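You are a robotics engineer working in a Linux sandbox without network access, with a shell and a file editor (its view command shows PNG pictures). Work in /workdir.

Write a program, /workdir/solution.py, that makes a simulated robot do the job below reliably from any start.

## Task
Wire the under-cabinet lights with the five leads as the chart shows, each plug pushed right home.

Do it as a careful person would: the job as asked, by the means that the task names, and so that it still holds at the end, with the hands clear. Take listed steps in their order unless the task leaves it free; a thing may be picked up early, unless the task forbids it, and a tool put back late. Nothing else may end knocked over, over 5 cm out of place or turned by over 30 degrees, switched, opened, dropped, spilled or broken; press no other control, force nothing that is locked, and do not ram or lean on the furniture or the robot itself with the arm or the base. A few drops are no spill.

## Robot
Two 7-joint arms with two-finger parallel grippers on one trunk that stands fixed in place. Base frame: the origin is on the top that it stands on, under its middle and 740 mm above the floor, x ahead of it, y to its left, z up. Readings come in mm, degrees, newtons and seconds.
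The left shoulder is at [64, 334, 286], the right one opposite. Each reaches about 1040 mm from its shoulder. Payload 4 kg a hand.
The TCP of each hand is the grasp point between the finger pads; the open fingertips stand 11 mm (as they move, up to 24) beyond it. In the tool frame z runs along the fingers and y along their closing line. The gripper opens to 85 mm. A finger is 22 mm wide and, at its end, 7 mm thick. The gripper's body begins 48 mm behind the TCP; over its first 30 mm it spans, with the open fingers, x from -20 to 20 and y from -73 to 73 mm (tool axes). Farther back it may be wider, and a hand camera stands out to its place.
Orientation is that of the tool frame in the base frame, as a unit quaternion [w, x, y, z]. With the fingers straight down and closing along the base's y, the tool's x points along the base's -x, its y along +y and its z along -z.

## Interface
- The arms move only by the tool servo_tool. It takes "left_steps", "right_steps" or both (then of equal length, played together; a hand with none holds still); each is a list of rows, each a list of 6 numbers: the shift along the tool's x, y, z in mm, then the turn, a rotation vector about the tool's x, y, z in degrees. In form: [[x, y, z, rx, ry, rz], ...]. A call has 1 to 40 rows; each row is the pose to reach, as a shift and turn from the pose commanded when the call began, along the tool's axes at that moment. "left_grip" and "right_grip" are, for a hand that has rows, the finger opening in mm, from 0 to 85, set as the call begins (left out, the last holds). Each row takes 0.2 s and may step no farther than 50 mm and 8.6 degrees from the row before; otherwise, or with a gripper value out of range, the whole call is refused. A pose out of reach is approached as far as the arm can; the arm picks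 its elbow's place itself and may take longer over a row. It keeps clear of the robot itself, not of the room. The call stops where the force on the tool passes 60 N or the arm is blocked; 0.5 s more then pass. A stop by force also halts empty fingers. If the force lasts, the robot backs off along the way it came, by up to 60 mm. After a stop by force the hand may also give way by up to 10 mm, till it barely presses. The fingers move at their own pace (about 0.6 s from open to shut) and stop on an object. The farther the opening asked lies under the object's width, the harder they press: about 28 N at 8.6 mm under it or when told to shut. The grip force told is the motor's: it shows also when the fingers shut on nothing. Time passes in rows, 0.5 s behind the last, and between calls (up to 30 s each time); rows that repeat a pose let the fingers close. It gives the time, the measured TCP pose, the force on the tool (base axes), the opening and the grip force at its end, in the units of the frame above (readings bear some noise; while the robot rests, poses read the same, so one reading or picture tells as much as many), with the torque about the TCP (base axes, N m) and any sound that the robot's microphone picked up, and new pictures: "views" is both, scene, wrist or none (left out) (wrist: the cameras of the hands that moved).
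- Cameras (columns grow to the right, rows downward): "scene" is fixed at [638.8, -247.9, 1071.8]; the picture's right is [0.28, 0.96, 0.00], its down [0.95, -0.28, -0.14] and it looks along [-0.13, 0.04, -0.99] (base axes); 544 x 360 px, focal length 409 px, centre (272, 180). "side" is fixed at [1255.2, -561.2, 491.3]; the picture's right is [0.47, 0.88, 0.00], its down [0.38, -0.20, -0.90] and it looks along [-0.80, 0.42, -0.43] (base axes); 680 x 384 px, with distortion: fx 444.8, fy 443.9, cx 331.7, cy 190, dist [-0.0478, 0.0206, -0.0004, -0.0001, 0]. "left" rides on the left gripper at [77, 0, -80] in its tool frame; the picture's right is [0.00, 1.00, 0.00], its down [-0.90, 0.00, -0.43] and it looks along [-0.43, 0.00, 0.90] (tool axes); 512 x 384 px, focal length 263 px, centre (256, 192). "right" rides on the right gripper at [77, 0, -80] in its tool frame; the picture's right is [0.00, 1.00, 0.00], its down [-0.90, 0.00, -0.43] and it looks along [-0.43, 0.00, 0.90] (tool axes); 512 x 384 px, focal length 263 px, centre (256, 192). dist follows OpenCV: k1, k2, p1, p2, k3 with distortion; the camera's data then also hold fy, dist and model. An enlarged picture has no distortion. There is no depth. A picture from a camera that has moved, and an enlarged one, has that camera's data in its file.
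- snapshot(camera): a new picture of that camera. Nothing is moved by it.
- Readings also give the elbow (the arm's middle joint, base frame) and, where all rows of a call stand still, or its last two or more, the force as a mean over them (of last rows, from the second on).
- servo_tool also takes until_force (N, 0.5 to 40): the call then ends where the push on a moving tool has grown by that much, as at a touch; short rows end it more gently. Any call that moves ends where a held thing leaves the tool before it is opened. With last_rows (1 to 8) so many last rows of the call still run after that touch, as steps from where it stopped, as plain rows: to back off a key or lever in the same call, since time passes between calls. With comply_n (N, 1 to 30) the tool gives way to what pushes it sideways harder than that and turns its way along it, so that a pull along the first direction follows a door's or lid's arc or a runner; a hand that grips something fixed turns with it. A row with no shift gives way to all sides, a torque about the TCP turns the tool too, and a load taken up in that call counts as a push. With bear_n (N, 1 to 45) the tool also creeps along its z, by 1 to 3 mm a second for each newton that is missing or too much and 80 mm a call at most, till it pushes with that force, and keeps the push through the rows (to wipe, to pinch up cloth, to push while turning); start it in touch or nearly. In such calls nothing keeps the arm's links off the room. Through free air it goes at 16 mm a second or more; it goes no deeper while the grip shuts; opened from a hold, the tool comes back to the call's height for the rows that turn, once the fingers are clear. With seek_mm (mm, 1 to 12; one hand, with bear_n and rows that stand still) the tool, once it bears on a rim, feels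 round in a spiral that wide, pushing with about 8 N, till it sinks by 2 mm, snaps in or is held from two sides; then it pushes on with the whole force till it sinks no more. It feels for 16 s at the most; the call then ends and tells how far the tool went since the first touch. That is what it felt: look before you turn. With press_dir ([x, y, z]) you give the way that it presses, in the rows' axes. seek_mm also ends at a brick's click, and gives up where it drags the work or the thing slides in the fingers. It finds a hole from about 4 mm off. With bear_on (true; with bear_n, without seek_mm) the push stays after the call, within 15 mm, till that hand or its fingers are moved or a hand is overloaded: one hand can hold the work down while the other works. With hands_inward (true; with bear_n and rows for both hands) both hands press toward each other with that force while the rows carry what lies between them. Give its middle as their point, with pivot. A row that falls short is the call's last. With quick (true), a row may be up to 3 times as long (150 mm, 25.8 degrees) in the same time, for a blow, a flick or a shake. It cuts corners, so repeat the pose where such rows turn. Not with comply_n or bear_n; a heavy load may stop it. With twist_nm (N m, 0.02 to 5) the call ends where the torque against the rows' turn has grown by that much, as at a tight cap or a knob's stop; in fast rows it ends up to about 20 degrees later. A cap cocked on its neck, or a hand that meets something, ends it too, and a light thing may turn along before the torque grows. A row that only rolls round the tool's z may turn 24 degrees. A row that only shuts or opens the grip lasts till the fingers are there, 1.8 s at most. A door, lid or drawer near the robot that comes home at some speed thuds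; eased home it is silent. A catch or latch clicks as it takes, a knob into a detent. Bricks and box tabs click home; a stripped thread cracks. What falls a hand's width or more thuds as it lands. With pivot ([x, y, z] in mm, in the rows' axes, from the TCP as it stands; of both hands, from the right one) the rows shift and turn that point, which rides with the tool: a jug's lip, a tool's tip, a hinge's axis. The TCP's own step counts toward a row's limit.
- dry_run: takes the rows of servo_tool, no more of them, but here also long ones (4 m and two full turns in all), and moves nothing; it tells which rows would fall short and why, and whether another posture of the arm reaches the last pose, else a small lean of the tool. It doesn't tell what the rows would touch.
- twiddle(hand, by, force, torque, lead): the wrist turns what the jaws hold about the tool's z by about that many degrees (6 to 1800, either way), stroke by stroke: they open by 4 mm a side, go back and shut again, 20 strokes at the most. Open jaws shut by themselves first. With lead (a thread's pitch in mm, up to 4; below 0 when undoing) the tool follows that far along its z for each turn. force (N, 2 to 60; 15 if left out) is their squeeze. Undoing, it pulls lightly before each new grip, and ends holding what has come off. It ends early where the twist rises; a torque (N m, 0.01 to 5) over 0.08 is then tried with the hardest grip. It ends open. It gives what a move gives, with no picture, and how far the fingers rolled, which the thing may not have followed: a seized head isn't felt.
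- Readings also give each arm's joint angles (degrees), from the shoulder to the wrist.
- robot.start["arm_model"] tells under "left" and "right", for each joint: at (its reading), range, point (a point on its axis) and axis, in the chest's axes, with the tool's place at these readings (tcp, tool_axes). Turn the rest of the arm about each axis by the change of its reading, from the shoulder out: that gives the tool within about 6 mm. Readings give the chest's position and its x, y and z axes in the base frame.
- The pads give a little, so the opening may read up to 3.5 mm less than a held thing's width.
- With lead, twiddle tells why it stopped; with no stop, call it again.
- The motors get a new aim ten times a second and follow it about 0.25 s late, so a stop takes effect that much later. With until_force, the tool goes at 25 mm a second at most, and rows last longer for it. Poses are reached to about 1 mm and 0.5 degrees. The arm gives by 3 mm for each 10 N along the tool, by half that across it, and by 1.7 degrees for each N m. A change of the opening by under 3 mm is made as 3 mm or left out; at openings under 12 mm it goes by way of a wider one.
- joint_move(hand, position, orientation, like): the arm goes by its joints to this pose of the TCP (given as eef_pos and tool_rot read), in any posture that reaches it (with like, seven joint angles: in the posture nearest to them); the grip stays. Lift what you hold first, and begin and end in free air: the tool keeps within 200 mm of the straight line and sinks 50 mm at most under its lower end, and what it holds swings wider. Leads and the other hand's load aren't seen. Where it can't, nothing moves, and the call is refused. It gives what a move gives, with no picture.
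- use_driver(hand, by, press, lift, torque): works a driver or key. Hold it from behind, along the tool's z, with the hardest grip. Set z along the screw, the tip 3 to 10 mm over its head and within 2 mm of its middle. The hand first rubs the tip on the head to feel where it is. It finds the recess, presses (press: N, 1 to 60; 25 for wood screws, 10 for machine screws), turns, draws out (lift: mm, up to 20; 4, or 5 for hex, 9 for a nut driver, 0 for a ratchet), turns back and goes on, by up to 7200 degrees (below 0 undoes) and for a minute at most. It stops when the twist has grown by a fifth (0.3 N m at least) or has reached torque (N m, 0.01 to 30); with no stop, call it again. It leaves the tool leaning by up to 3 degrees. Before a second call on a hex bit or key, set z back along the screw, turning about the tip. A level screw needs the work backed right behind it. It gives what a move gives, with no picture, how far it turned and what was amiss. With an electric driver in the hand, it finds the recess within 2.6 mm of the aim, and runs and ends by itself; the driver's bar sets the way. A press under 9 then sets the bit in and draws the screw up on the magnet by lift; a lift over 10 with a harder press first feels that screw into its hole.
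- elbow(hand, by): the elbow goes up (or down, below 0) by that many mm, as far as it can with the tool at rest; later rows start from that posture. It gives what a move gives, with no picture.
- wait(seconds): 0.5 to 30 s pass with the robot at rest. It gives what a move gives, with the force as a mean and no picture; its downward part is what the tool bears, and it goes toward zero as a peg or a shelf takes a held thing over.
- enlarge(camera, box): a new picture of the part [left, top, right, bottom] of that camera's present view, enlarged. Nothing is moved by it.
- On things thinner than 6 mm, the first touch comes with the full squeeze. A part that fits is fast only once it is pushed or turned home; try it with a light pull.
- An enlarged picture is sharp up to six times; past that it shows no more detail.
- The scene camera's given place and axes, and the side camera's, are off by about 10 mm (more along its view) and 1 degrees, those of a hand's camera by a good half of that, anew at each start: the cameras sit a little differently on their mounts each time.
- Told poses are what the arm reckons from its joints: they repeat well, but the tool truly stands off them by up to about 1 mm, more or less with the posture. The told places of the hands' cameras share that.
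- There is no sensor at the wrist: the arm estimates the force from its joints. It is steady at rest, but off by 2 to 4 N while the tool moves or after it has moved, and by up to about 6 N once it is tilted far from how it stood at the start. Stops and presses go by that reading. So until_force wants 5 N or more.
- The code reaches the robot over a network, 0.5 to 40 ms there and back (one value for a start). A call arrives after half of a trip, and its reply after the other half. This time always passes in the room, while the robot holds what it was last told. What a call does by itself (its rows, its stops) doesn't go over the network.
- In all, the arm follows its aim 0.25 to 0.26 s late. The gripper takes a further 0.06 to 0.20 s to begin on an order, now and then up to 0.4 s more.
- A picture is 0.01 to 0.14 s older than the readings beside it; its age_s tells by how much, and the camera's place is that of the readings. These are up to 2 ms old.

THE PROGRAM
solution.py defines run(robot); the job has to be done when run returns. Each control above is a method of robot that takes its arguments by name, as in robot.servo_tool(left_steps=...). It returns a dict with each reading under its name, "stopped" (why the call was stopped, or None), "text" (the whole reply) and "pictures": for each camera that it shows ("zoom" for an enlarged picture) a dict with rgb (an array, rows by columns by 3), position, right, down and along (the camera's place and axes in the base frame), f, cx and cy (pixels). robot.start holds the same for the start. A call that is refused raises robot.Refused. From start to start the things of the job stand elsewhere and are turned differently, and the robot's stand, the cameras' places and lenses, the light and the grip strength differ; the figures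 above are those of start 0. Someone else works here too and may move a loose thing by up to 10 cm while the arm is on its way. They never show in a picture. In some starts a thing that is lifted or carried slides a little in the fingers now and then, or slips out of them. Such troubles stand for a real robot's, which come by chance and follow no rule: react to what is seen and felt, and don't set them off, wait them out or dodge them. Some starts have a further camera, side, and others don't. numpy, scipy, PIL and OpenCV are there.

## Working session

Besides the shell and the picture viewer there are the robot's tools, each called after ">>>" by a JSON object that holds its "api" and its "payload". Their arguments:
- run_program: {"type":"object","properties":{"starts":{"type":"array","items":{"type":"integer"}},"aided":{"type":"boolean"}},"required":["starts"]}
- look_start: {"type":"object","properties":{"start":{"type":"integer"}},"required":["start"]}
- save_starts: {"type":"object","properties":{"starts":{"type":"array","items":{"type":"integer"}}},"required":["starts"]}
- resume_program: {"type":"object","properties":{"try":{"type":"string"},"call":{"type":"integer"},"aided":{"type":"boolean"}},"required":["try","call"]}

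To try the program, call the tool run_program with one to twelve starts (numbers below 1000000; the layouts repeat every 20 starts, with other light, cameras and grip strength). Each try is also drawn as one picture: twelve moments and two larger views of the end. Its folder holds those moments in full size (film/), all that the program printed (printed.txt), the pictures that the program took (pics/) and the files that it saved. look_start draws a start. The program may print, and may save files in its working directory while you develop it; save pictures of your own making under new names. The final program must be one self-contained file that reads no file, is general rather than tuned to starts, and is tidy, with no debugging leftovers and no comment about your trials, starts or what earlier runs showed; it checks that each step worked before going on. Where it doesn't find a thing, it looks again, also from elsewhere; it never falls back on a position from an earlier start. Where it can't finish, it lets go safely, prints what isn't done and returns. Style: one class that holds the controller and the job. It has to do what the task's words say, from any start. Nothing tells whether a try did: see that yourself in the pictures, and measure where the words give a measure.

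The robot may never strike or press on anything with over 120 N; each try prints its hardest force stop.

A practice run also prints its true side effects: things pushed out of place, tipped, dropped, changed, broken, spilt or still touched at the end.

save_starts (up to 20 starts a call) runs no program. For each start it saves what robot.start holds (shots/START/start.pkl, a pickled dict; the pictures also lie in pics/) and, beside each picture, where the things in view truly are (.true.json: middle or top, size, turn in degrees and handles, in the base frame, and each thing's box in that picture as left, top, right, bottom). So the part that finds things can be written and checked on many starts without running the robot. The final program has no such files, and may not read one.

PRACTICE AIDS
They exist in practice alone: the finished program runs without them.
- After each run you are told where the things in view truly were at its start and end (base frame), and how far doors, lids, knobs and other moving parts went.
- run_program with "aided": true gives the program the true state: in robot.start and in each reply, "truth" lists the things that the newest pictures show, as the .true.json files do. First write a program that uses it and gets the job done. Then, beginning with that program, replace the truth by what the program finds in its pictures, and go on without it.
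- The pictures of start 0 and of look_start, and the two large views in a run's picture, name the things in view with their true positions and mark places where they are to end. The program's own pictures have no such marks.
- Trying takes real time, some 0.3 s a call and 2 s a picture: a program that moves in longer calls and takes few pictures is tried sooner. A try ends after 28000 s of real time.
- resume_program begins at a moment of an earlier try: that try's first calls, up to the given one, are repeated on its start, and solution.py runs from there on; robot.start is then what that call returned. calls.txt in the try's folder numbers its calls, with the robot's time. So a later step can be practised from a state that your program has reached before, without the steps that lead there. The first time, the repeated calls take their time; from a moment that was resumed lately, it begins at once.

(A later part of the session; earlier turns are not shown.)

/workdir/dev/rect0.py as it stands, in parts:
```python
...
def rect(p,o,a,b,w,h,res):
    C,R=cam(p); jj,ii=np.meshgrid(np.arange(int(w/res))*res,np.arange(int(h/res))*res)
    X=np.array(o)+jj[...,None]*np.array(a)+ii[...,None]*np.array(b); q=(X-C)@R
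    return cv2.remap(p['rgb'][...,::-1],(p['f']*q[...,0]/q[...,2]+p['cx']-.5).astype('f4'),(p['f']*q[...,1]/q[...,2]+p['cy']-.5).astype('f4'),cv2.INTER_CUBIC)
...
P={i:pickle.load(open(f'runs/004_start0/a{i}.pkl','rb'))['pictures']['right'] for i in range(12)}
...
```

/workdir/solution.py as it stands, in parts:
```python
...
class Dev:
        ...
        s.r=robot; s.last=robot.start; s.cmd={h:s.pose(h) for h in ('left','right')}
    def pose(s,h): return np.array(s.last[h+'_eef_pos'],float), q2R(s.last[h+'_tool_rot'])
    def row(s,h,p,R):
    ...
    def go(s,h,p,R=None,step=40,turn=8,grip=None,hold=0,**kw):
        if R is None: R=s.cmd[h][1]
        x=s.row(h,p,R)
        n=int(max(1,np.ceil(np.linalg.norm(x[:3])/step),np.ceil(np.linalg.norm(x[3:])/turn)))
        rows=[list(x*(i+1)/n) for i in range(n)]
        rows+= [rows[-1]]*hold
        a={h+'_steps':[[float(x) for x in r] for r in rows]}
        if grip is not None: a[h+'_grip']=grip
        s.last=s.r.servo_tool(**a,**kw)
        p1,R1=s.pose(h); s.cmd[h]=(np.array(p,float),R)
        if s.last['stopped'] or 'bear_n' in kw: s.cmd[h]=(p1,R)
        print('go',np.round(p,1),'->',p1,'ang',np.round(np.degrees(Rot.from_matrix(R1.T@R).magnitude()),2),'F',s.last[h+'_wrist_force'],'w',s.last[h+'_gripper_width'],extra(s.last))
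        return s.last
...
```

>>> {"api": "run_program", "payload": {"starts": [0], "aided": true}}

```text
start 0: the program ran to its end; ended at 71 s after 44 calls; force stops 0; side effects: none; picture: runs/006_start0/film.png
truly, at the start (base frame, mm): red lead middle [216.0, -248.0, 3.0]; red plug middle [199.0, -158.0, 7.0], turned -6.0 degrees; red plug middle [251.0, -163.0, 7.0], turned -6.0 degrees; black lead middle [395.0, -314.0, 3.0]; black plug middle [412.0, -224.0, 7.0], turned -27.0 degrees; black plug middle [458.0, -248.0, 7.0], turned -27.0 degrees; white lead middle [538.0, -254.0, 3.0]; white plug middle [562.0, -152.0, 7.0], turned -28.0 degrees; white plug middle [608.0, -177.0, 7.0], turned -28.0 degrees; white lead middle [627.0, -351.0, 3.0]; white plug middle [595.0, -252.0, 7.0], turned 3.0 degrees; white plug middle [647.0, -249.0, 7.0], turned 3.0 degrees; white lead middle [726.0, -380.0, 2.0]; white plug middle [760.0, -281.0, 7.0], turned -34.0 degrees; white plug middle [803.0, -310.0, 7.0], turned -34.0 degrees; wiring chart middle [555.0, 297.0, 133.0], turned -3.0 degrees
truly, at the end (base frame, mm): red lead middle [216.0, -248.0, 3.0]; red plug middle [199.0, -158.0, 7.0], turned -6.0 degrees; red plug middle [251.0, -163.0, 7.0], turned -6.0 degrees; black lead middle [376.0, -239.0, 3.0]; black plug middle [405.0, -134.0, 7.0], turned -28.0 degrees; black plug middle [477.0, -239.0, 7.0], turned -67.0 degrees; white lead middle [558.0, -232.0, 12.0]; white plug middle [596.0, -123.0, 34.0], turned 0.0 degrees; white plug middle [610.0, -176.0, 7.0], turned -19.0 degrees; white lead middle [627.0, -351.0, 3.0]; white plug middle [595.0, -252.0, 7.0], turned 3.0 degrees; white plug middle [647.0,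 -249.0, 7.0], turned 3.0 degrees; white lead middle [726.0, -380.0, 2.0]; white plug middle [760.0, -281.0, 7.0], turned -34.0 degrees; white plug middle [803.0, -310.0, 7.0], turned -34.0 degrees; wiring chart middle [555.0, 297.0, 133.0], turned -3.0 degrees
3   52.5] -> [ 593.9 -141.2   52.4] ang 0.3 F [-1.6, -0.3, -1.1] w 12.8 ['time: 39.4']
go [ 593.8 -122.3   52.5] -> [ 594.6 -132.9   52.1] ang 0.78 F [-0.2, -2.1, -4.7] w 12.8 ['time: 41.9', "stopped in row 10 (right hand): the force on the tool changed by as much as was asked; the commanded pose now lies on the row's line, as far along as the tool got"]
go [ 598.3 -141.3   55. ] -> [ 596.8 -141.9   54.9] ang 0.3 F [-1.7, 1.5, -3.0] w 12.8 ['time: 42.8']
go [ 598.3 -122.3   55. ] -> [ 597.  -134.4   54.5] ang 0.23 F [-1.5, -1.4, -3.2] w 12.8 ['time: 44.8', "stopped in row 8 (right hand): the force on the tool changed by as much as was asked; the commanded pose now lies on the row's line, as far along as the tool got"]
go [ 597.  -134.4   54.5] -> [ 596.1 -124.3   53. ] ang 3.46 F [-0.7, -3.0, -5.4] w 12.8 ['time: 48.6', 'the right tool went since the first touch: [-0.9, 9.6, -0.9]', 'heard: snap', 'stopped in row 6 (right hand): it sank and bears again, or is held from two sides; the commanded pose is now the measured one']
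    white plug [596.0, -123.0, 34.0] 0.0 88 [26.0, 41.0]
go [ 596.1 -124.3   53. ] -> [ 596.1 -124.3   53. ] ang 3.4 F [-0.6, -2.0, -5.4] w 12.8 ['time: 49.7']
go [ 596.1 -124.3   53. ] -> [ 596.1 -124.3   52.9] ang 3.4 F [-0.6, -2.1, -4.8] w 30.0 ['time: 51.5']
go [ 596.1 -124.3   93. ] -> [ 596.2 -121.8   93.5] ang 3.47 F [-0.4, 1.4, -1.9] w 30.0 ['time: 52.1']
    white plug [596.0, -123.0, 34.0] 0.0 88 [26.0, 41.0]
go [ 410.6 -226.7  100. ] -> [ 410.8 -223.4  108.5] ang 3.27 F [-0.6, -2.6, -3.2] w 30.0 ['time: 53.9']
go [ 410.6 -226.7   26. ] -> [ 410.4 -228.3   34.7] ang 3.65 F [-1.6, -0.3, 0.1] w 30.0 ['time: 55.4']
go [ 410.6 -226.7   26. ] -> [ 410.4 -228.3   34.8] ang 3.65 F [-2.2, 0.0, -0.2] w 12.8 ['time: 57.3']
go [ 410.6 -226.7   60. ] -> [ 411.  -225.3   68.7] ang 3.57 F [-1.3, -0.9, -2.8] w 12.8 ['time: 58.6']
go [ 409.  -141.3   52.5] -> [ 408.5 -140.7   56. ] ang 3.4 F [0.6, -2.2, -2.6] w 13.2 ['time: 61.1']
go [ 409.  -105.3   52.5] -> [ 409.6 -121.3   55.1] ang 4.17 F [0.1, -28.3, 6.3] w 0.0 ['time: 66.6']
    black plug [405.0, -134.0, 7.0] -28.0 90 [0.0, 13.0]
go [ 409.  -105.3   52.5] -> [ 409.6 -121.3   55.1] ang 4.17 F [0.1, -28.4, 6.3] w 0.0 ['time: 67.8']
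go [ 409.  -105.3   52.5] -> [ 409.7 -121.6   55.4] ang 4.17 F [-0.3, -1.9, -2.6] w 30.0 ['time: 69.9']
go [ 409.  -105.3   92.5] -> [409.7 -99.7  96.5] ang 3.19 F [-2.4, 1.2, 0.6] w 30.0 ['time: 70.6']
    black plug [405.0, -134.0, 7.0] -28.0 90 [0.0, 13.0]
```

```bash
cd /workdir; R=$(ls -d runs/* | tail -1); sed 's/the force on the tool changed by as much as was asked; the commanded pose now lies on the row.s line, as far along as the tool got/FORCE/' $R/printed.txt | head -42| cut -c1-700
```

```text
go [350 150 420] -> [349.8 149.9 419.9] ang 0.16 F [-0.1, -0.3, 1.3] w 85.2 ['time: 2.5']
{'stopped': None, 'text': 'right hand would fall short: row 2, 3 (row 2: joint 4 at its end (1 is at the shoulder); short by 93.0 mm and 8.0 degrees; another posture of the arm reaches the last pose)', 'right hand would fall short': 'row 2, 3 (row 2: joint 4 at its end (1 is at the shoulder); short by 93.0 mm and 8.0 degrees; another posture of the arm reaches the last pose)', 'truth': [{'name': 'red lead', 'centre': [216.0, -248.0, 3.0], 'corners': [[197.0, -177.0, 7.0], [189.0, -294.0, 2.0], [231.0, -296.0, 2.0], [249.0, -183.0, 7.0]], 'top_z': 7.0}, {'name': 'red plug', 'centre': [199.0, -158.0, 7.0], 'size': [13.0, 13.0, 44.0], 'yaw': -6.0, 'tilt': 90, 'foot_top_z': [0.0, 13.0]}, {'name'
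{'stopped': None, 'text': 'right hand would fall short: row 2 (row 2: joint 4 at its end (1 is at the shoulder); short by 32.0 mm and 1.0 degrees; another posture of the arm reaches the last pose)', 'right hand would fall short': 'row 2 (row 2: joint 4 at its end (1 is at the shoulder); short by 32.0 mm and 1.0 degrees; another posture of the arm reaches the last pose)', 'truth': [{'name': 'red lead', 'centre': [216.0, -248.0, 3.0], 'corners': [[197.0, -177.0, 7.0], [189.0, -294.0, 2.0], [231.0, -296.0, 2.0], [249.0, -183.0, 7.0]], 'top_z': 7.0}, {'name': 'red plug', 'centre': [199.0, -158.0, 7.0], 'size': [13.0, 13.0, 44.0], 'yaw': -6.0, 'tilt': 90, 'foot_top_z': [0.0, 13.0]}, {'name': 'red
{'stopped': None, 'text': 'every row is in reach', 'every row is in reach': '', 'truth': [{'name': 'red lead', 'centre': [216.0, -248.0, 3.0], 'corners': [[197.0, -177.0, 7.0], [189.0, -294.0, 2.0], [231.0, -296.0, 2.0], [249.0, -183.0, 7.0]], 'top_z': 7.0}, {'name': 'red plug', 'centre': [199.0, -158.0, 7.0], 'size': [13.0, 13.0, 44.0], 'yaw': -6.0, 'tilt': 90, 'foot_top_z': [0.0, 13.0]}, {'name': 'red plug', 'centre': [251.0, -163.0, 7.0], 'size': [13.0, 13.0, 44.0], 'yaw': -6.0, 'tilt': 90, 'foot_top_z': [0.0, 13.0]}, {'name': 'black lead', 'centre': [395.0, -314.0, 3.0], 'corners': [[403.0, -242.0, 7.0], [356.0, -350.0, 2.0], [387.0, -370.0, 2.0], [449.0, -266.0, 7.0]], 'top_z': 7.0}, {'
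{'stopped': None, 'text': 'right hand would fall short: row 1 (row 1: joint 6, 7 at its end (1 is at the shoulder); short by 125.0 mm and 30.0 degrees; another posture of the arm reaches the last pose)', 'right hand would fall short': 'row 1 (row 1: joint 6, 7 at its end (1 is at the shoulder); short by 125.0 mm and 30.0 degrees; another posture of the arm reaches the last pose)', 'truth': [{'name': 'red lead', 'centre': [216.0, -248.0, 3.0], 'corners': [[197.0, -177.0, 7.0], [189.0, -294.0, 2.0], [231.0, -296.0, 2.0], [249.0, -183.0, 7.0]], 'top_z': 7.0}, {'name': 'red plug', 'centre': [199.0, -158.0, 7.0], 'size': [13.0, 13.0, 44.0], 'yaw': -6.0, 'tilt': 90, 'foot_top_z': [0.0, 13.0]}, {'n
go [ 560.6 -154.6  150. ] -> [ 560.5 -153.4  149.7] ang 0.19 F [-2.6, -1.0, -0.4] w 29.6 ['time: 5.0']
go [ 560.6 -154.6   26. ] -> [ 560.4 -154.9   25.6] ang 0.19 F [-1.3, -1.8, -1.2] w 29.6 ['time: 7.1']
go [ 560.6 -154.6   26. ] -> [ 560.4 -154.8   25.8] ang 0.19 F [-1.5, -1.8, -0.9] w 12.8 ['time: 9.0']
go [ 560.6 -154.6   60. ] -> [ 560.  -154.7   60.1] ang 0.19 F [-0.8, -1.5, -3.0] w 12.8 ['time: 10.3']
off [0, 0, 0]
go [ 595.8 -141.3   52.5] -> [ 595.3 -141.1   52.1] ang 0.23 F [-1.5, -0.6, -1.1] w 12.8 ['time: 11.8']
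go [ 595.8 -122.3   52.5] -> [ 595.8 -131.3   52.2] ang 0.34 F [-1.5, -3.3, -2.5] w 12.8 ['time: 14.5', "stopped in row 11 (right hand): FORCE"]
off [1, 0, 0]
go [ 596.8 -141.3   52.5] -> [ 596.7 -141.9   53. ] ang 0.16 F [-2.2, 0.4, -1.4] w 12.8 ['time: 15.6']
go [ 596.8 -122.3   52.5] -> [ 596.7 -132.8   52.5] ang 0.11 F [-0.4, -1.0, -2.6] w 12.8 ['time: 18.1', "stopped in row 10 (right hand): FORCE"]
off [2, 0, 0]
go [ 597.8 -141.3   52.5] -> [ 597.7 -141.2   53.5] ang 0.16 F [-0.7, -0.5, -1.2] w 12.8 ['time: 19.1']
go [ 597.8 -122.3   52.5] -> [ 597.8 -133.8   52.8] ang 0.11 F [-0.7, -3.9, -1.5] w 12.8 ['time: 21.3', "stopped in row 8 (right hand): FORCE"]
off [3, 0, 0]
go [ 598.8 -141.3   52.5] -> [ 598.1 -141.4   52.1] ang 0.11 F [-2.8, -1.2, -1.6] w 12.8 ['time: 22.2']
go [ 598.8 -122.3   52.5] -> [ 598.9 -134.5   52.7] ang 0.4 F [-2.5, -3.7, -2.6] w 12.8 ['time: 24.5', "stopped in row 9 (right hand): FORCE"]
off [0, 0, 1]
go [ 595.8 -141.3   53.5] -> [ 595.4 -141.3   53.7] ang 0.23 F [-0.3, -0.2, -4.8] w 12.8 ['time: 25.4']
go [ 595.8 -122.3   53.5] -> [ 595.9 -131.    52.5] ang 0.23 F [2.1, -0.1, -6.9] w 12.8 ['time: 28.1', "stopped in row 11 (right hand): FORCE"]
off [0, 0, 2]
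go [ 595.8 -141.3   54.5] -> [ 595.2 -142.4   55.9] ang 0.2 F [-0.4, 0.3, -1.9] w 12.8 ['time: 29.2']
go [ 595.8 -122.3   54.5] -> [ 596.  -134.7   55.7] ang 0.53 F [-2.2, -2.9, -2.8] w 12.8 ['time: 31.6', "stopped in row 9 (right hand): FORCE"]
off [0, 0, 3]
go [ 595.8 -141.3   55.5] -> [ 595.8 -140.6   55.5] ang 0.23 F [-2.2, -2.5, -1.7] w 12.8 ['time: 32.5']
go [ 595.8 -122.3   55.5] -> [ 595.7 -134.1   54.4] ang 0.36 F [0.4, -4.5, -2.1] w 12.8 ['time: 34.9', "stopped in row 9 (right hand): FORCE"]
off [0, 0, -2]
go [ 595.8 -141.3   50.5] -> [ 595.1 -141.    51.4] ang 0.26 F [0.1, -2.7, -2.7] w 12.8 ['time: 35.8']
go [ 595.8 -122.3   50.5] -> [ 595.7 -132.9   51.5] ang 0.3 F [-0.8, -2.6, -1.7] w 12.8 ['time: 38.5', "stopped in row 11 (right hand): FORCE"]
off [-2, 0, 0]
go [ 593.8 -141.3   52.5] -> [ 593.9 -141.2   52.4] ang 0.3 F [-1.6, -0.3, -1.1] w 12.8 ['time: 39.4']
go [ 593.8 -122.3   52.5] -> [ 594.6 -132.9   52.1] ang 0.78 F [-0.2, -2.1, -4.7] w 12.8 ['time: 41.9', "stopped in row 10 (right hand): FORCE"]
go [ 598.3 -141.3   55. ] -> [ 596.8 -141.9   54.9] ang 0.3 F [-1.7, 1.5, -3.0] w 12.8 ['time: 42.8']
go [ 598.3 -122.3   55. ] -> [ 597.  -134.4   54.5] ang 0.23 F [-1.5, -1.4, -3.2] w 12.8 ['time: 44.8', "stopped in row 8 (right hand): FORCE"]
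go [ 597.  -134.4   54.5] -> [ 596.1 -124.3   53. ] ang 3.46 F [-0.7, -3.0, -5.4] w 12.8 ['time: 48.6', 'the right tool went since the first touch: [-0.9, 9.6, -0.9]', 'heard: snap', 'stopped in row 6 (right hand): it sank and bears again, or is held from two sides; the commanded pose is now the measured one']
    white plug [596.0, -123.0, 34.0] 0.0 88 [26.0, 41.0]
go [ 596.1 -124.3   53. ] -> [ 596.1 -124.3   53. ] ang 3.4 F [-0.6, -2.0, -5.4] w 12.8 ['time: 49.7']
go [ 596.1 -124.3   53. ] -> [ 596.1 -124.3   52.9] ang 3.4 F [-0.6, -2.1, -4.8] w 30.0 ['time: 51.5']
```

```bash
cd /workdir; cat > dev/rect2.py <<'EOF'
from rect0 import *
ims=[]
for z in (20,0):
  im=rect(P[9],[200,200,z],[1,0,0],[0,-1,0],700,350,0.5)
  for k in range(0,1400,20): im[-(8 if k%100 else 25):,k]=(0,255,255)
  for k in range(0,700,20): im[k,:8 if k%100 else 25]=(0,255,255)
  ims.append(im)
cv2.imwrite('v/b.png',cv2.resize(ims[0],None,fx=0.8,fy=0.8,interpolation=cv2.INTER_AREA))
im=rect(P[5],[600,-90,20],[1,0,0],[0,-1,0],10,40,0.5); print(im[:,10,:].astype(int)[::2,2])
EOF
python3 dev/rect2.py
```

```text
[ 43  43  43  43  42  41  42  42  42  42  39  41  59  81  92  95  96  91
  82  90 107 112 107 106 107 105 106 107 104 102 101  98  95  92  87  81
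  80  84  89  94]
```

View /workdir/v/b.png

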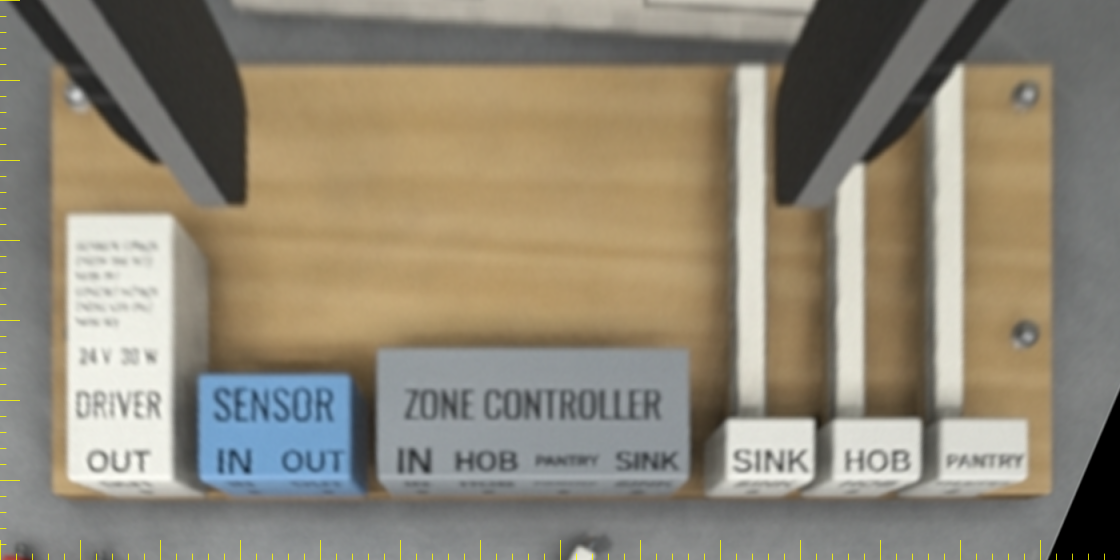

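```bash
cd /workdir; mkdir -p src; cat > src/00_head.py <<'EOF'
"""Wire the under-cabinet lights with the five leads, as the chart shows.

The board is found in the pictures, and each hand camera is calibrated on its sockets. Then,
plug by plug: survey the leads from above, follow their cords, look closely at the plug, grip
it, carry it to its socket, push it home and check its seat.

Lengths are in mm, angles in degrees, forces in N. The board frame has its origin on the bench
under the driver's socket, u along the row of sockets, v into the sockets and z up. A plug's
frame has its origin in the middle of its body and x along its pin.
"""
import itertools
from types import SimpleNamespace

import cv2
import numpy as np
from scipy.optimize import least_squares
from scipy.spatial.transform import Rotation

HANDS = ("left", "right")
UP = np.array([0.0, 0.0, 1.0])

# The board: outline and box tops as (u0, u1, v0, v1), and the sockets' places along its front.
BOARD = (-67.0, 557.0, 0.0, 270.0)
BOARD_TOP, BOX_TOP, SOCKET_Z = 20.0, 58.0, 33.0
SENSOR_BOX = (45.0, 129.0, 0.0, 60.0)
OTHER_BOXES = ((-29, 29, 0, 150), (144, 319, 0, 74), (340, 390, 0, 35), (400, 450, 0, 35),
               (460, 510, 0, 35))
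SOCKET_U = np.array([0.0, 65.0, 109.0, 166.0, 206.0, 251.0, 296.0, 365.0, 425.0, 485.0])
DRIVER_OUT, SENSOR_IN, SENSOR_OUT, CONTROLLER_IN = range(4)
ZONE_SOCKETS, LIGHT_SOCKETS = (4, 5, 6), (7, 8, 9)

# A plug along its own x, and the cord between the two plugs of a lead.
PIN_TIP, BODY_END, TAIL = 22.0, 12.0, -22.0
HALF_WIDTH, CORD_RADIUS = 6.5, 2.0
CORD_LENGTH = {"red": 265.0, "black": 265.0, "white": 320.0}

# The gripper.
FINGER_REACH = 24.3
FINGER_HALF_WIDTH, FINGER_THICKNESS = 11.0, 7.0


class Setback(Exception):
    """A step did not work; the job goes on from a fresh look."""


class Electrician:
    """Controller of both arms, and the wiring job."""

    def __init__(self, robot):
        self.robot = robot
        self.state = robot.start
        self.sounds = []
        self.command = {hand: self.measured(hand) for hand in HANDS}
        self.arm = {hand: self.arm_geometry(hand) for hand in HANDS}
        self.mount = {hand: np.zeros(6) for hand in HANDS}
        self.sockets = {}
        self.origin, self.board_yaw = None, None
        self.pairs = []
        self.seated = {}

EOF
cat > src/10_geom.py <<'EOF'
    # ------------------------------------------------------------------ geometry

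    @staticmethod
    def turn(axis, degrees):
        """Rotation matrix about a unit axis."""
        return Rotation.from_rotvec(np.radians(degrees) * np.asarray(axis, float)).as_matrix()

    @staticmethod
    def wrap(degrees):
        return (degrees + 180.0) % 360.0 - 180.0

    @staticmethod
    def bearing(vector):
        return float(np.degrees(np.arctan2(vector[1], vector[0])))

    @staticmethod
    def level(degrees):
        """Level unit vector with this bearing."""
        return np.array([np.cos(np.radians(degrees)), np.sin(np.radians(degrees)), 0.0])

    @staticmethod
    def frame(yaw, pitch=0.0, roll=0.0):
        """Axes whose x has this bearing and rises by pitch, rolled about that x."""
        return Rotation.from_euler("ZYX", [yaw, -pitch, roll], degrees=True).as_matrix()

    def tool_axes(self, heading, pitch=0.0):
        """Fingers down, camera looking toward the heading, fingers swung forward by pitch."""
        return self.frame(heading, pitch) @ np.diag([-1.0, 1.0, -1.0])

    def from_board(self, points):
        return self.origin + np.asarray(points, float) @ self.frame(self.board_yaw).T

    def to_board(self, points):
        return (np.asarray(points, float) - self.origin) @ self.frame(self.board_yaw)

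    @property
    def inward(self):
        """Bearing along which a plug goes into its socket."""
        return self.board_yaw + 90.0

EOF
cat > src/20_arm.py <<'EOF'
    # ------------------------------------------------------------------ arms

    def arm_geometry(self, hand):
        model = self.robot.start["arm_model"][hand]
        points = np.array(model["point"])
        chest = np.array(self.robot.start["chest position"])
        shoulder, elbow, wrist = points[1], points[3], points[5]
        return SimpleNamespace(
            shoulder=chest + np.array([points[0][0], points[0][1], shoulder[2]]),
            upper=np.linalg.norm(elbow - shoulder), fore=np.linalg.norm(wrist - elbow),
            tool=np.linalg.norm(np.array(model["tcp"]) - wrist),
            roll_sign=np.sign(np.dot(model["axis"][6], -np.array(model["tool_axes"])[2])))

    def measured(self, hand):
        w, x, y, z = self.state[hand + "_tool_rot"]
        return (np.array(self.state[hand + "_eef_pos"], float),
                Rotation.from_quat([x, y, z, w]).as_matrix())

    def opening(self, hand):
        return self.state[hand + "_gripper_width"]

    def force(self, hand):
        return np.array(self.state[hand + "_wrist_force"], float)

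    def arm_coordinates(self, hand, pose):
        """Wrist radius, bearing and height, the tool's twist, and its lean in the arm's plane.

        The twist is the camera's heading from the arm's plane. The last joint's stop lies
        about where it is 0 or 360, so no turn passes there.
        """
        position, axes = pose
        arm = self.arm[hand]
        wrist = position - arm.tool * axes[:, 2] - arm.shoulder
        azimuth = self.bearing(wrist)
        swing = np.cross(-UP, axes[:, 2])
        size = np.linalg.norm(swing)
        lean = swing / max(size, 1e-9) * np.arctan2(size, -axes[2, 2])
        upright = Rotation.from_rotvec(-lean).as_matrix() @ axes
        twist = (self.bearing(-upright[:, 0]) - azimuth) % 360.0
        lean = np.degrees(self.frame(azimuth).T @ lean)
        return np.array([np.hypot(wrist[0], wrist[1]), azimuth, wrist[2], twist, *lean[:2]])

    def reachable(self, hand, pose):
        """Whether the arm takes this pose with room to spare in elbow and wrist."""
        arm = self.arm[hand]
        radius, azimuth, height, twist, _, _ = self.arm_coordinates(hand, pose)
        span = np.hypot(radius, height)
        bend = (span ** 2 - arm.upper ** 2 - arm.fore ** 2) / (2 * arm.upper * arm.fore)
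        if not np.cos(np.radians(139)) < bend < np.cos(np.radians(24)):
            return False
        dip = np.arccos((span ** 2 + arm.fore ** 2 - arm.upper ** 2) / (2 * span * arm.fore))
        slope = np.arctan2(height, radius) - dip
        forearm = self.level(azimuth) * np.cos(slope) + UP * np.sin(slope)
        wrist_bend = np.degrees(np.arccos(np.clip(forearm @ pose[1][:, 2], -1, 1)))
        return radius > 200 and abs(azimuth) < 110 and wrist_bend < 109 and 22 < twist < 338

    def within_reach(self, hand, pose, about, most=30):
        """The pose leaned about a point by the least angle that the arm needs, or None."""
        outward = self.bearing(about - self.arm[hand].shoulder)
        for angle in sorted(range(-most, most + 1, 2), key=abs):
            lean = self.turn(self.level(outward + 90), angle)
            leaned = (about + lean @ (pose[0] - about), lean @ pose[1])
            if self.reachable(hand, leaned):
                return leaned
        return None

    def path(self, hand, start, goal, step):
        """Poses from start to goal that swing round the shoulder and keep off the wrist's stop."""
        a, b = self.arm_coordinates(hand, start), self.arm_coordinates(hand, goal)
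        if start is self.command[hand]:
            joint = self.state[hand + "_joint angles"][6]
            by_joint = 180.0 + self.arm[hand].roll_sign * joint
            a[3] = by_joint + self.wrap(a[3] - by_joint)
        shoulder = self.arm[hand].shoulder
        ends = [p - shoulder for p in (start[0], goal[0])]
        radius = [np.hypot(p[0], p[1]) for p in ends]
        azimuth = [self.bearing(p) for p in ends]
        arc = np.radians(abs(azimuth[1] - azimuth[0])) * max(radius)
        length = np.linalg.norm([arc, radius[1] - radius[0], ends[1][2] - ends[0][2]])
        spin = (abs(b[1] + b[3] - a[1] - a[3]) + np.linalg.norm(b[4:] - a[4:])
                + 0.5 * abs(b[1] - a[1]) * (np.linalg.norm([a[4:], b[4:]]) > 2))
        count = int(max(1, np.ceil(length / step), np.ceil(spin / 7.5)))
        poses = []
        for t in np.arange(1, count) / count:
            _, plane, _, twist, *lean = a + t * (b - a)
            lean = Rotation.from_rotvec(self.frame(plane) @ np.radians([*lean, 0.0]))
            position = (shoulder + UP * np.interp(t, (0, 1), (ends[0][2], ends[1][2]))
                        + np.interp(t, (0, 1), radius) * self.level(np.interp(t, (0, 1), azimuth)))
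            poses.append((position, lean.as_matrix() @ self.tool_axes(plane + twist)))
        return poses + [goal]

    def rows(self, hand, poses):
        """Poses as rows of servo_tool."""
        position, axes = self.command[hand]
        return [np.r_[axes.T @ (p - position),
                      Rotation.from_matrix(axes.T @ r).as_rotvec(degrees=True)].tolist()
                for p, r in poses]

    def servo(self, hand, poses, grip=None, **options):
        """Play poses, in as many calls as they need; return why it stopped, or None."""
        while poses:
            rows = self.rows(hand, poses[:40])
            turns = [np.linalg.norm(row[3:]) < 170 for row in rows]
            rows = rows if all(turns) else rows[:turns.index(False)]
            arguments = {hand + "_steps": rows, **options}
            if grip is not None:
                arguments[hand + "_grip"] = float(grip)
            self.state = self.robot.servo_tool(**arguments)
            self.sounds += [line for line in self.state["text"].splitlines()
                            if line.startswith("heard")]
            self.command[hand], poses = poses[len(rows) - 1], poses[len(rows):]
            if self.state["stopped"] or "bear_n" in options:
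                self.command[hand] = self.measured(hand)
                return self.state["stopped"]
        return None

    def miss(self, hand, pose):
        """How far the tool is from a pose, in mm and in degrees."""
        position, axes = self.measured(hand)
        return (np.linalg.norm(position - pose[0]),
                np.degrees(Rotation.from_matrix(axes.T @ pose[1]).magnitude()))

    def move(self, hand, *goals, step=40.0, grip=None, within=4.0, **options):
        """Go through free air by way of these poses, and end within so many mm of the last."""
        for _ in range(4):
            poses, start = [], self.command[hand]
            for goal in goals:
                poses += self.path(hand, start, goal, step)
                start = goal
            stopped = self.servo(hand, poses + [goals[-1]], grip, **options)
            if stopped:
                raise Setback(f"the {hand} arm {stopped}")
            off, angle = self.miss(hand, goals[-1])
            if off <= within and angle <= max(0.8, within / 2):
                return
            self.command[hand], goals = self.measured(hand), goals[-1:]
        if off > within + 2 or angle > 3:
            raise Setback(f"the {hand} arm fell {off:.0f} mm and {angle:.0f} degrees short")

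    def travel(self, hand, goal, grip=None, clearance=120.0):
        """Take an empty hand to a pose, staying above the board on the way."""
        goals = [(position + UP * (clearance - position[2]), axes)
                 for position, axes in (self.command[hand], goal) if position[2] < clearance]
        self.move(hand, *goals, goal, grip=grip)

    def grip(self, hand, width):
        self.servo(hand, [self.command[hand]] * 4, width)

    def park(self, hand):
        """Draw a hand in, high up, away from the leads but not toward the wall."""
        shoulder = self.arm[hand].shoulder
        work = self.from_board([(u, v, 0) for u in range(-100, 601, 100) for v in (0, -200)])

        def merit(azimuth):
            spot = shoulder + 330 * self.level(azimuth)
            room = np.linalg.norm((work - spot)[:, :2], axis=1).min()
            return min(room, 330) - 3 * max(0, self.to_board(spot)[1] - 260) - 0.3 * abs(azimuth)

        azimuth = max(range(-60, 61, 5), key=merit)
        spot = shoulder + 330 * self.level(azimuth) + UP * (430 - shoulder[2])
        if np.linalg.norm(self.measured(hand)[0] - spot) > 20:
            heading = azimuth + np.clip((self.inward - azimuth) % 360, 60, 300)
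            self.travel(hand, (spot, self.tool_axes(heading)), clearance=200)

    def take_turn(self, hand):
        """Leave the bench to this hand."""
        self.park(HANDS[1 - HANDS.index(hand)])

EOF
cat > src/30_cam.py <<'EOF'
    # ------------------------------------------------------------------ cameras

    def make_view(self, picture, hand=None):
        """A picture with its camera; a hand camera's pose is put right by its calibration."""
        axes = np.column_stack([picture["right"], picture["down"], picture["along"]])
        view = SimpleNamespace(
            rgb=picture["rgb"].astype(np.float32), f=picture["f"], hand=hand,
            centre=np.array([picture["cx"], picture["cy"]]) - 0.5, last_row=np.inf,
            told=(np.array(picture["position"], float), Rotation.from_matrix(axes).as_matrix()))
        return self.remount(view, self.mount[hand] if hand else np.zeros(6))

    @staticmethod
    def remount(view, error):
        position, axes = view.told
        view.position = position + axes @ error[:3]
        view.axes = axes @ Rotation.from_rotvec(error[3:], degrees=True).as_matrix()
        return view

    def look(self, hand, box=None):
        """A new picture of a hand camera, or of a part of its field."""
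        if box is None:
            picture = self.robot.snapshot(camera=hand)["pictures"][hand]
        else:
            picture = self.robot.enlarge(camera=hand, box=[int(b) for b in box])["pictures"]["zoom"]
        view = self.make_view(picture, hand)
        position, axes = self.measured(hand)
        reach = np.interp(self.opening(hand), (30, 60, 85), (FINGER_REACH, 20.5, 11.5))
        fingertip = position + axes @ (FINGER_HALF_WIDTH + 2, 0, reach + 1)
        view.last_row = self.project(view, fingertip)[1]
        return view

    def look_at(self, hand, point, zoom):
        """An enlarged picture round a point."""
        picture = self.robot.start["pictures"][hand]
        size = np.array(picture["rgb"].shape[1::-1])
        mounted = self.make_view(picture, hand)
        before = Rotation.from_quat(np.roll(self.robot.start[hand + "_tool_rot"], -1)).as_matrix()
        position, axes = self.measured(hand)
        carried = self.robot.start[hand + "_eef_pos"] + before @ axes.T @ (point - position)
        part = np.round(size / zoom)
        corner = np.clip(np.round(self.project(mounted, carried) - part / 2), 0, size - part)
        return self.look(hand, [*corner, *(corner + part)])

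    @staticmethod
    def project(view, points):
        local = (points - view.position) @ view.axes
        return view.centre + view.f * local[..., :2] / np.maximum(local[..., 2:], 1.0)

    @staticmethod
    def sample(image, pixels):
        """Image values at a two-dimensional array of sub-pixel places."""
        pixels = pixels.astype(np.float32)
        return cv2.remap(image, pixels[..., 0], pixels[..., 1], cv2.INTER_LINEAR,
                         borderMode=cv2.BORDER_REPLICATE)

    @staticmethod
    def in_picture(view, pixels, margin=1.0):
        """Which places lie in the picture, and not where the fingers may be."""
        rows, columns = view.rgb.shape[:2]
        return ((pixels[..., 0] >= margin) & (pixels[..., 0] <= columns - 1 - margin)
                & (pixels[..., 1] >= margin)
                & (pixels[..., 1] <= min(rows - 1, view.last_row) - margin))

    def rectify(self, view, points):
        """Colours of a grid of points, and which of them the picture shows."""
        pixels = self.project(view, points)
        return self.sample(view.rgb, pixels), self.in_picture(view, pixels)

    @staticmethod
    def grid(xs, ys, zs):
        """Points of a plane as an image-shaped array; one of the three is a single number."""
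        points = np.stack(np.meshgrid(xs, ys, zs, indexing="ij"), axis=-1)
        return points.squeeze().transpose(1, 0, 2)

    def camera_pose(self, hand, eye, heading, pitch):
        """The tool pose that puts the hand camera at eye."""
        start = self.robot.start
        before = Rotation.from_quat(np.roll(start[hand + "_tool_rot"], -1)).as_matrix()
        offset = before.T @ (start["pictures"][hand]["position"] - start[hand + "_eef_pos"])
        axes = self.tool_axes(heading, pitch)
        return eye - axes @ offset, axes

EOF
cat > src/40_board.py <<'EOF'
    # ------------------------------------------------------------------ the board

    def board_evidence(self, views, xs, ys):
        """Maps of wood at the board's height and of blue at the boxes' height."""
        maps = []
        for height, sign in ((BOARD_TOP, 1), (BOX_TOP, -1)):
            evidence = np.zeros((len(ys), len(xs)), np.float32)
            for view in views:
                rgb, seen = self.rectify(view, self.grid(xs, ys, height))
                warmth = (rgb[..., 0] - rgb[..., 2]) / (rgb.sum(axis=2) + 30)
                whole = view.rgb[::4, ::4]
                neutral = np.percentile((whole[..., 0] - whole[..., 2]) / (whole.sum(2) + 30), 35)
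                tint = np.clip((sign * (warmth - neutral) - 0.07) / 0.05, 0, 1)
                evidence = np.maximum(evidence, tint * seen)
            maps.append(evidence.astype(np.float32))
        return maps

    def match_board(self, views, xs, ys, yaws):
        """The board's best place among these, as (score from 0 to 1, origin, yaw)."""
        wood, blue = self.board_evidence(views, xs, ys)
        pitch = xs[1] - xs[0]
        middle = np.array([np.mean(BOARD[:2]), np.mean(BOARD[2:]), 0])
        span = np.arange(-(400 // pitch), 400 // pitch + 1) * pitch
        best = (-np.inf, None, None)
        for yaw in yaws:
            u, v, _ = np.moveaxis(self.grid(span, span, 0) @ self.frame(yaw) + middle, -1, 0)

            def inside(box, grow=0.0):
                depth = np.minimum.reduce([u - box[0], box[1] - u, v - box[2], box[3] - v])
                return np.clip((depth + grow) / pitch + 0.5, 0, 1)

            sensor = inside(SENSOR_BOX)
            bare = inside(BOARD) - sensor - sum(inside(box) for box in OTHER_BOXES)
            for_wood = (2 * bare - inside(BOARD, 40)) / bare.sum()
            for_blue = (2 * sensor - inside(SENSOR_BOX, 20)) / sensor.sum()
            score = sum(weight * cv2.filter2D(image, -1, kernel.astype(np.float32),
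                                              borderType=cv2.BORDER_CONSTANT)
                        for weight, image, kernel in ((0.7, wood, for_wood), (0.3, blue, for_blue)))
            row, column = np.unravel_index(score.argmax(), score.shape)
            if score[row, column] > best[0]:
                origin = np.array([xs[column], ys[row], 0]) - self.frame(yaw) @ middle
                best = (float(score[row, column]), origin, float(yaw))
        return best

    def locate_board(self, views):
        """Place the board from these views; tell whether it shows well enough."""
        _, origin, yaw = self.match_board(views, np.arange(-200.0, 1201, 10),
                                          np.arange(-800.0, 801, 10), range(0, 360, 4))
        x, y, _ = origin + self.frame(yaw) @ (np.mean(BOARD[:2]), np.mean(BOARD[2:]), 0)
        near = np.arange(-420.0, 421, 3)
        score, self.origin, self.board_yaw = self.match_board(
            views, x + near, y + near, yaw + np.arange(-4, 4.1, 0.5))
        return score > 0.4

EOF
cat > dev/build.sh <<'EOF'
#!/bin/bash
cd /workdir; cat src/*.py > dev/sol.py
if [ -n "$1" ]; then cat dev/sol.py dev/$1.py > solution.py; fi
EOF
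chmod +x dev/build.sh; dev/build.sh
cat > dev/t_board.py <<'EOF'
import pickle,time,numpy as np
from types import SimpleNamespace as NS
from sol import *
for i in range(20):
    s=pickle.load(open(f'shots/{i}/start.pkl','rb'))
    E=Electrician(NS(start=s)); out=[]
    for cams in (['scene'],['scene','left','right']):
        t=time.time(); V=[E.make_view(s['pictures'][c]) for c in cams]
        sc=[]; mb=E.match_board
        E.match_board=lambda *a:(sc.append(mb(*a)),sc[-1])[1]
        ok=E.locate_board(V); E.match_board=mb
        out.append(f'{sc[0][0]:.2f} {sc[1][0]:.2f} {np.round(E.origin[:2])} {E.board_yaw} {time.time()-t:.1f}s')
    print(i,*out,sep=' | ')
print(E.arm, [E.arm_coordinates(h,E.command[h]) for h in HANDS],[s[h+'_joint angles'][6] for h in HANDS])
EOF
python3 dev/t_board.py
```

```text
0 | 0.72 0.74 [313. -90.] 0.5 0.6s | 0.64 0.66 [313. -90.] 0.5 0.6s
1 | 0.78 0.77 [ 277. -133.] -0.5 0.6s | 0.62 0.63 [ 307. -106.] -0.5 0.6s
2 | 0.75 0.77 [306. -90.] 0.5 0.6s | 0.71 0.71 [305. -92.] 0.0 0.6s
3 | 0.76 0.76 [697. 111.] 180.5 0.6s | 0.67 0.64 [701. 107.] 180.5 0.6s
4 | 0.75 0.75 [ 293. -104.] 0.5 0.6s | 0.68 0.68 [ 296. -104.] 0.5 0.6s
5 | 0.75 0.75 [ 293. -117.] 0.5 0.6s | 0.77 0.80 [ 302. -111.] 0.5 0.6s
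6 | 0.58 0.62 [ 581. -334.] 134.5 0.6s | 0.62 0.65 [ 574. -344.] 134.0 0.6s
7 | 0.68 0.70 [711. 117.] 180.5 0.6s | 0.71 0.71 [711. 114.] 180.5 0.6s
8 | 0.63 0.64 [ 321. -110.] -0.5 0.6s | 0.71 0.71 [ 321. -110.] -0.5 0.6s
9 | 0.75 0.76 [240. -94.] 0.5 0.6s | 0.70 0.71 [240. -94.] 0.5 0.6s
10 | 0.71 0.74 [ 292. -104.] 3.0 0.6s | 0.63 0.65 [ 292. -103.] 2.5 0.6s
11 | 0.74 0.78 [ 306. -110.] 0.5 0.6s | 0.79 0.80 [ 306. -107.] 0.5 0.6s
12 | 0.65 0.68 [ 306. -130.] 0.5 0.6s | 0.70 0.70 [ 304. -116.] 1.0 0.6s
13 | 0.70 0.70 [ 274. -117.] 2.0 0.6s | 0.71 0.71 [ 273. -118.] 1.5 0.6s
14 | 0.72 0.74 [ 302. -111.] 1.5 0.6s | 0.76 0.78 [ 299. -110.] 0.5 0.6s
15 | 0.76 0.77 [ 308. -106.] -0.5 0.6s | 0.71 0.75 [ 307. -106.] -0.5 0.6s
16 | 0.73 0.78 [ 303. -111.] 1.5 0.6s | 0.72 0.74 [ 300. -110.] 0.5 0.6s
17 | 0.72 0.74 [ 319. -115.] 1.5 0.6s | 0.74 0.73 [ 317. -112.] 1.0 0.6s
18 | 0.80 0.76 [675. 105.] 180.0 0.6s | 0.72 0.71 [674. 107.] 180.5 0.6s
19 | 0.71 0.72 [ 303. -124.] 0.5 0.6s | 0.64 0.66 [ 304. -100.] -0.5 0.6s
{'left': namespace(shoulder=array([ 60.1, 330.1, 286. ]), upper=np.float64(420.77404862942774), fore=np.float64(314.3600006362133), tool=np.float64(309.50016155084637), roll_sign=np.float64(-1.0)), 'right': namespace(shoulder=array([  60.1, -329.9,  286. ]), upper=np.float64(420.9216672968974), fore=np.float64(314.43958084185266), tool=np.float64(309.5000161550884), roll_sign=np.float64(1.0))} [array([535.73057594, -41.86002124, 401.20016155,  41.86002124,
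         0.        ,   0.        ]), array([365.31088131, -14.2949134 , 300.90001616,  14.2949134 ,
         0.        ,   0.        ])] [134.5, -133.8]
```

```bash
cd /workdir; cat >> src/40_board.py <<'EOF'
    def find_board(self):
        """Find the board roughly from afar, then from above with a hand camera."""
        pictures = self.robot.start["pictures"]
        if not self.locate_board([self.make_view(pictures[name]) for name in ("scene", *HANDS)]):
            views = []
            for hand in HANDS:
                shoulder = self.arm[hand].shoulder
                spot = shoulder + 330 * self.level(0) + UP * (430 - shoulder[2])
                self.travel(hand, (spot, self.tool_axes(-60 * np.sign(shoulder[1]))))
                views.append(self.look(hand))
            views.append(self.make_view(self.robot.snapshot(camera="scene")["pictures"]["scene"]))
            if not self.locate_board(views):
                raise Setback("the board is not to be seen")
        rough = self.origin, self.board_yaw
        hand = self.bench_hands()[0]
        self.take_turn(hand)
        for u, height in ((245, 430), (180, 360), (300, 480)):
            eye = self.from_board((u, -50, height))
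            pose = self.within_reach(hand, self.camera_pose(hand, eye, self.inward, 8), eye)
            if pose:
                self.travel(hand, pose, grip=OPEN)
                if self.locate_board([self.look(hand)]):
                    return
                self.origin, self.board_yaw = rough
        raise Setback("the board does not show from above")

    def bench_hands(self):
        """The hands, the one on the leads' side of the board first."""
        return sorted(HANDS, key=lambda hand: self.to_board(self.arm[hand].shoulder)[1])

    def dark_spots(self, view):
        """Pixels and strengths of the round dark spots on the boxes' front."""
        us, zs = np.arange(-45, 530, 0.5), np.arange(10, 58, 0.5)
        points = self.from_board(self.grid(us, 0, zs))
        rgb, seen = self.rectify(view, points)
        light = np.log(rgb.mean(axis=2) + 8)
        soft = cv2.GaussianBlur(light, (0, 0), 1.8)
        ring = [np.roll(soft, np.round(12 * self.level(a)[:2]).astype(int), (0, 1))
                for a in range(0, 360, 30)]
        contrast = np.min(ring, axis=0) - cv2.GaussianBlur(light, (0, 0), 2.5)
        contrast *= cv2.erode(seen.astype(np.uint8), np.ones((25, 25), np.uint8), borderValue=0)
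        peaks = (contrast > 0.15) & (contrast >= cv2.dilate(contrast, np.ones((13, 13), np.uint8)))
        spots = []
        for row, column in zip(*np.nonzero(peaks)):
            window = np.s_[row - 10:row + 11, column - 10:column + 11]
            weight = np.clip(soft[row, column] + 0.7 * contrast[row, column] - soft[window], 0, None)
            if weight.sum() > 0:
                centre = np.tensordot(weight, points[window], 2) / weight.sum()
                spots.append((*self.project(view, centre), min(contrast[row, column], 0.6)))
        return np.array(spots).reshape(-1, 3)

    def on_plane(self, view, pixels, height):
        """Where the rays of these pixels meet a level plane."""
        flat = (np.atleast_2d(pixels) - view.centre) / view.f
        rays = np.column_stack([flat, np.ones(len(flat))]) @ view.axes.T
        return view.position + rays * ((height - view.position[2]) / rays[:, 2:])

    def see_sockets(self, view):
        """Match the dark spots to the row of sockets: {socket: pixel}."""
        spots = self.dark_spots(view)
        if len(spots) < 3:
            return {}
        places = self.to_board(self.on_plane(view, spots[:, :2], SOCKET_Z))[:, :2]
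        best, found = 0.0, {}
        for slope, place, u in itertools.product(np.arange(-0.04, 0.041, 0.01), places, SOCKET_U):
            if np.hypot(place[0] - u, place[1]) > 22:
                continue
            row = place + np.outer(SOCKET_U - u, (1, slope))
            gaps = np.linalg.norm(row[:, None] - places, axis=2)
            nearest, gap = gaps.argmin(axis=1), gaps.min(axis=1)
            score = np.sum(spots[nearest, 2] * np.exp(-(gap / 4) ** 2))
            if score > best:
                best = score
                found = {k: spots[nearest[k], :2] for k in range(len(row)) if gap[k] < 4.5}
        return found if len(found) >= 3 else {}

    def adjust(self, hand, sightings):
        """Fit the camera's mount, the board and its sockets to all sightings of one hand."""
        def sockets(x):
            nominal = np.column_stack([SOCKET_U, 0 * SOCKET_U, SOCKET_Z + 0 * SOCKET_U])
            return (nominal + x[9:].reshape(-1, 3)) @ self.frame(x[8]).T + (x[6], x[7], 0)

        def errors(x):
            places = sockets(x)
            seen = [(self.project(self.remount(view, x[:6]), places[list(found)])
                     - np.array(list(found.values()))).ravel() / 0.25 for view, found in sightings]
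            return np.concatenate([*seen, x[:3] / 4, x[3:6] / 0.7, x[9:] / 0.35])

        guess = np.r_[self.mount[hand], self.origin[:2], self.board_yaw, np.zeros(30)]
        fit = least_squares(errors, least_squares(errors, guess).x, loss="soft_l1")
        self.mount[hand], self.sockets[hand] = fit.x[:6], sockets(fit.x)
        self.origin, self.board_yaw = np.array([*fit.x[6:8], 0.0]), fit.x[8]
        return 0.25 * np.median(np.abs(errors(fit.x)[:-36]))

    def calibrate(self, hand):
        """Look at the sockets from several sides; return the views."""
        self.take_turn(hand)
        shots = ((250, 0, 52, 160), (425, 0, 48, 165), (340, -28, 36, 200), (150, 28, 38, 190),
                 (60, -12, 52, 160), (100, 20, 45, 150), (200, -25, 45, 170), (400, 20, 42, 190))
        sightings, error = [], np.inf
        for u, swing, slant, distance in shots:
            target = self.from_board((u, 0, SOCKET_Z))
            heading = self.inward + swing
            eye = target + self.frame(heading, slant) @ (0, 0, distance)
            pose = self.within_reach(hand, self.camera_pose(hand, eye, heading, slant - 14), target, 20)
            if pose is None:
                continue
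            self.travel(hand, pose, grip=OPEN, clearance=110)
            view = self.look(hand)
            found = self.see_sockets(view)
            if found:
                sightings.append((view, found))
                error = self.adjust(hand, sightings)
            if len(sightings) >= 5 and error < 0.4:
                break
        if len(sightings) < 3 or error > 0.8:
            self.sockets.pop(hand, None)
            raise Setback(f"the {hand} camera does not make out the sockets")
        return [view for view, _ in sightings]

    def label(self, views, socket, scale=1.0, margin=0.0):
        """The ink of the name over a socket, from the view that faces it best."""
        across = np.arange(-20 - margin, 20.1 + margin, 0.4) * scale
        up = np.arange(-6 - margin, 6.1 + margin, 0.4) * scale
        points = self.from_board(self.grid(SOCKET_U[socket] + across, 0, LABEL_Z + up))
        middle = points.mean(axis=(0, 1))

        def detail(view):
            ray = middle - view.position
            shown = self.in_picture(view, self.project(view, points)).all()
            return shown * (ray @ self.level(self.inward)) / np.linalg.norm(ray) ** 3

        rgb, _ = self.rectify(max(views, key=detail), points)
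        light = np.log(rgb.mean(axis=2) + 8)
        return cv2.GaussianBlur(light, (0, 0), 1.2) - cv2.GaussianBlur(light, (0, 0), sigmaX=8, sigmaY=0.1)

    def read_names(self, views):
        """Pair each zone of the controller with the light that bears the same name."""
        def likeness(zone, light):
            name = self.label(views, zone)
            return max(cv2.matchTemplate(self.label(views, light, scale, 1.6), name,
                                         cv2.TM_CCOEFF_NORMED).max()
                       for scale in np.arange(0.76, 1.33, 0.03))

        alike = {pair: likeness(*pair) for pair in itertools.product(ZONE_SOCKETS, LIGHT_SOCKETS)}
        pairings = [list(zip(ZONE_SOCKETS, order)) for order in itertools.permutations(LIGHT_SOCKETS)]
        return max(pairings, key=lambda pairing: sum(alike[pair] for pair in pairing))

EOF
python3 - <<'EOF'
p='/workdir/src/00_head.py'; s=open(p).read()
s=s.replace("BOARD_TOP, BOX_TOP, SOCKET_Z = 20.0, 58.0, 33.0","BOARD_TOP, BOX_TOP, SOCKET_Z, LABEL_Z = 20.0, 58.0, 33.0, 50.5")
s=s.replace("FINGER_REACH = 24.3\n","FINGER_REACH, OPEN = 24.3, 26.0\n")
open(p,'w').write(s)
EOF
cat > src/50_survey.py <<'EOF'
    # ------------------------------------------------------------------ the leads from above

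    def survey_views(self, hand, u=250.0, v=-290.0, height=500.0, swing=0.0):
        """Enlarged pictures, all from one place, that together show the bench before the board."""
        self.take_turn(hand)
        for lower in range(0, 200, 20):
            eye = self.from_board((u, v, height - lower))
            pose = self.within_reach(hand, self.camera_pose(hand, eye, self.inward + swing, 2),
                                     self.from_board((u, v / 2, 0)), 14)
            if pose:
                break
        else:
            raise Setback(f"the {hand} hand can't look down on the leads")
        self.travel(hand, pose, grip=OPEN)
        rows, columns = self.robot.start["pictures"][hand]["rgb"].shape[:2]
        width, depth = columns // 3 + 6, rows // 3 + 4
        return [self.look(hand, (left, top, left + width, top + depth))
                for top in (0, int(0.58 * rows) - depth)
                for left in (0, (columns - width) // 2, columns - width)]

EOF
cat > dev/x_cal.py <<'EOF'

import pickle
class Dbg(Electrician):
    def adjust(s,hand,sg):
        e=super().adjust(hand,sg); print(hand,len(sg),list(sg[-1][1]),'err %.2f'%e,np.round(s.mount[hand],2),np.round(s.origin,1),round(s.board_yaw,2),s.state[hand+'_joint angles']); return e
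def slim(views):
    for v in views: v.rgb=v.rgb.astype(np.uint8)
    return views
def run(robot):
    E=Dbg(robot)
    E.find_board(); print(E.origin,E.board_yaw)
    a,b=E.bench_hands()
    vb=E.calibrate(b); va=E.calibrate(a)
    print(np.round(E.sockets[a]-E.sockets[b],1).T)
    print(E.read_names(va+vb))
    sv=E.survey_views(a); print(E.to_board(sv[0].position),E.state[a+'_joint angles'],E.state['time'])
    pickle.dump(dict(origin=E.origin,yaw=E.board_yaw,mount=E.mount,sockets=E.sockets,cal=slim(va+vb),sv=slim(sv)),open('d.pkl','wb'))
EOF
dev/build.sh x_cal
```

```text
(no output)
```

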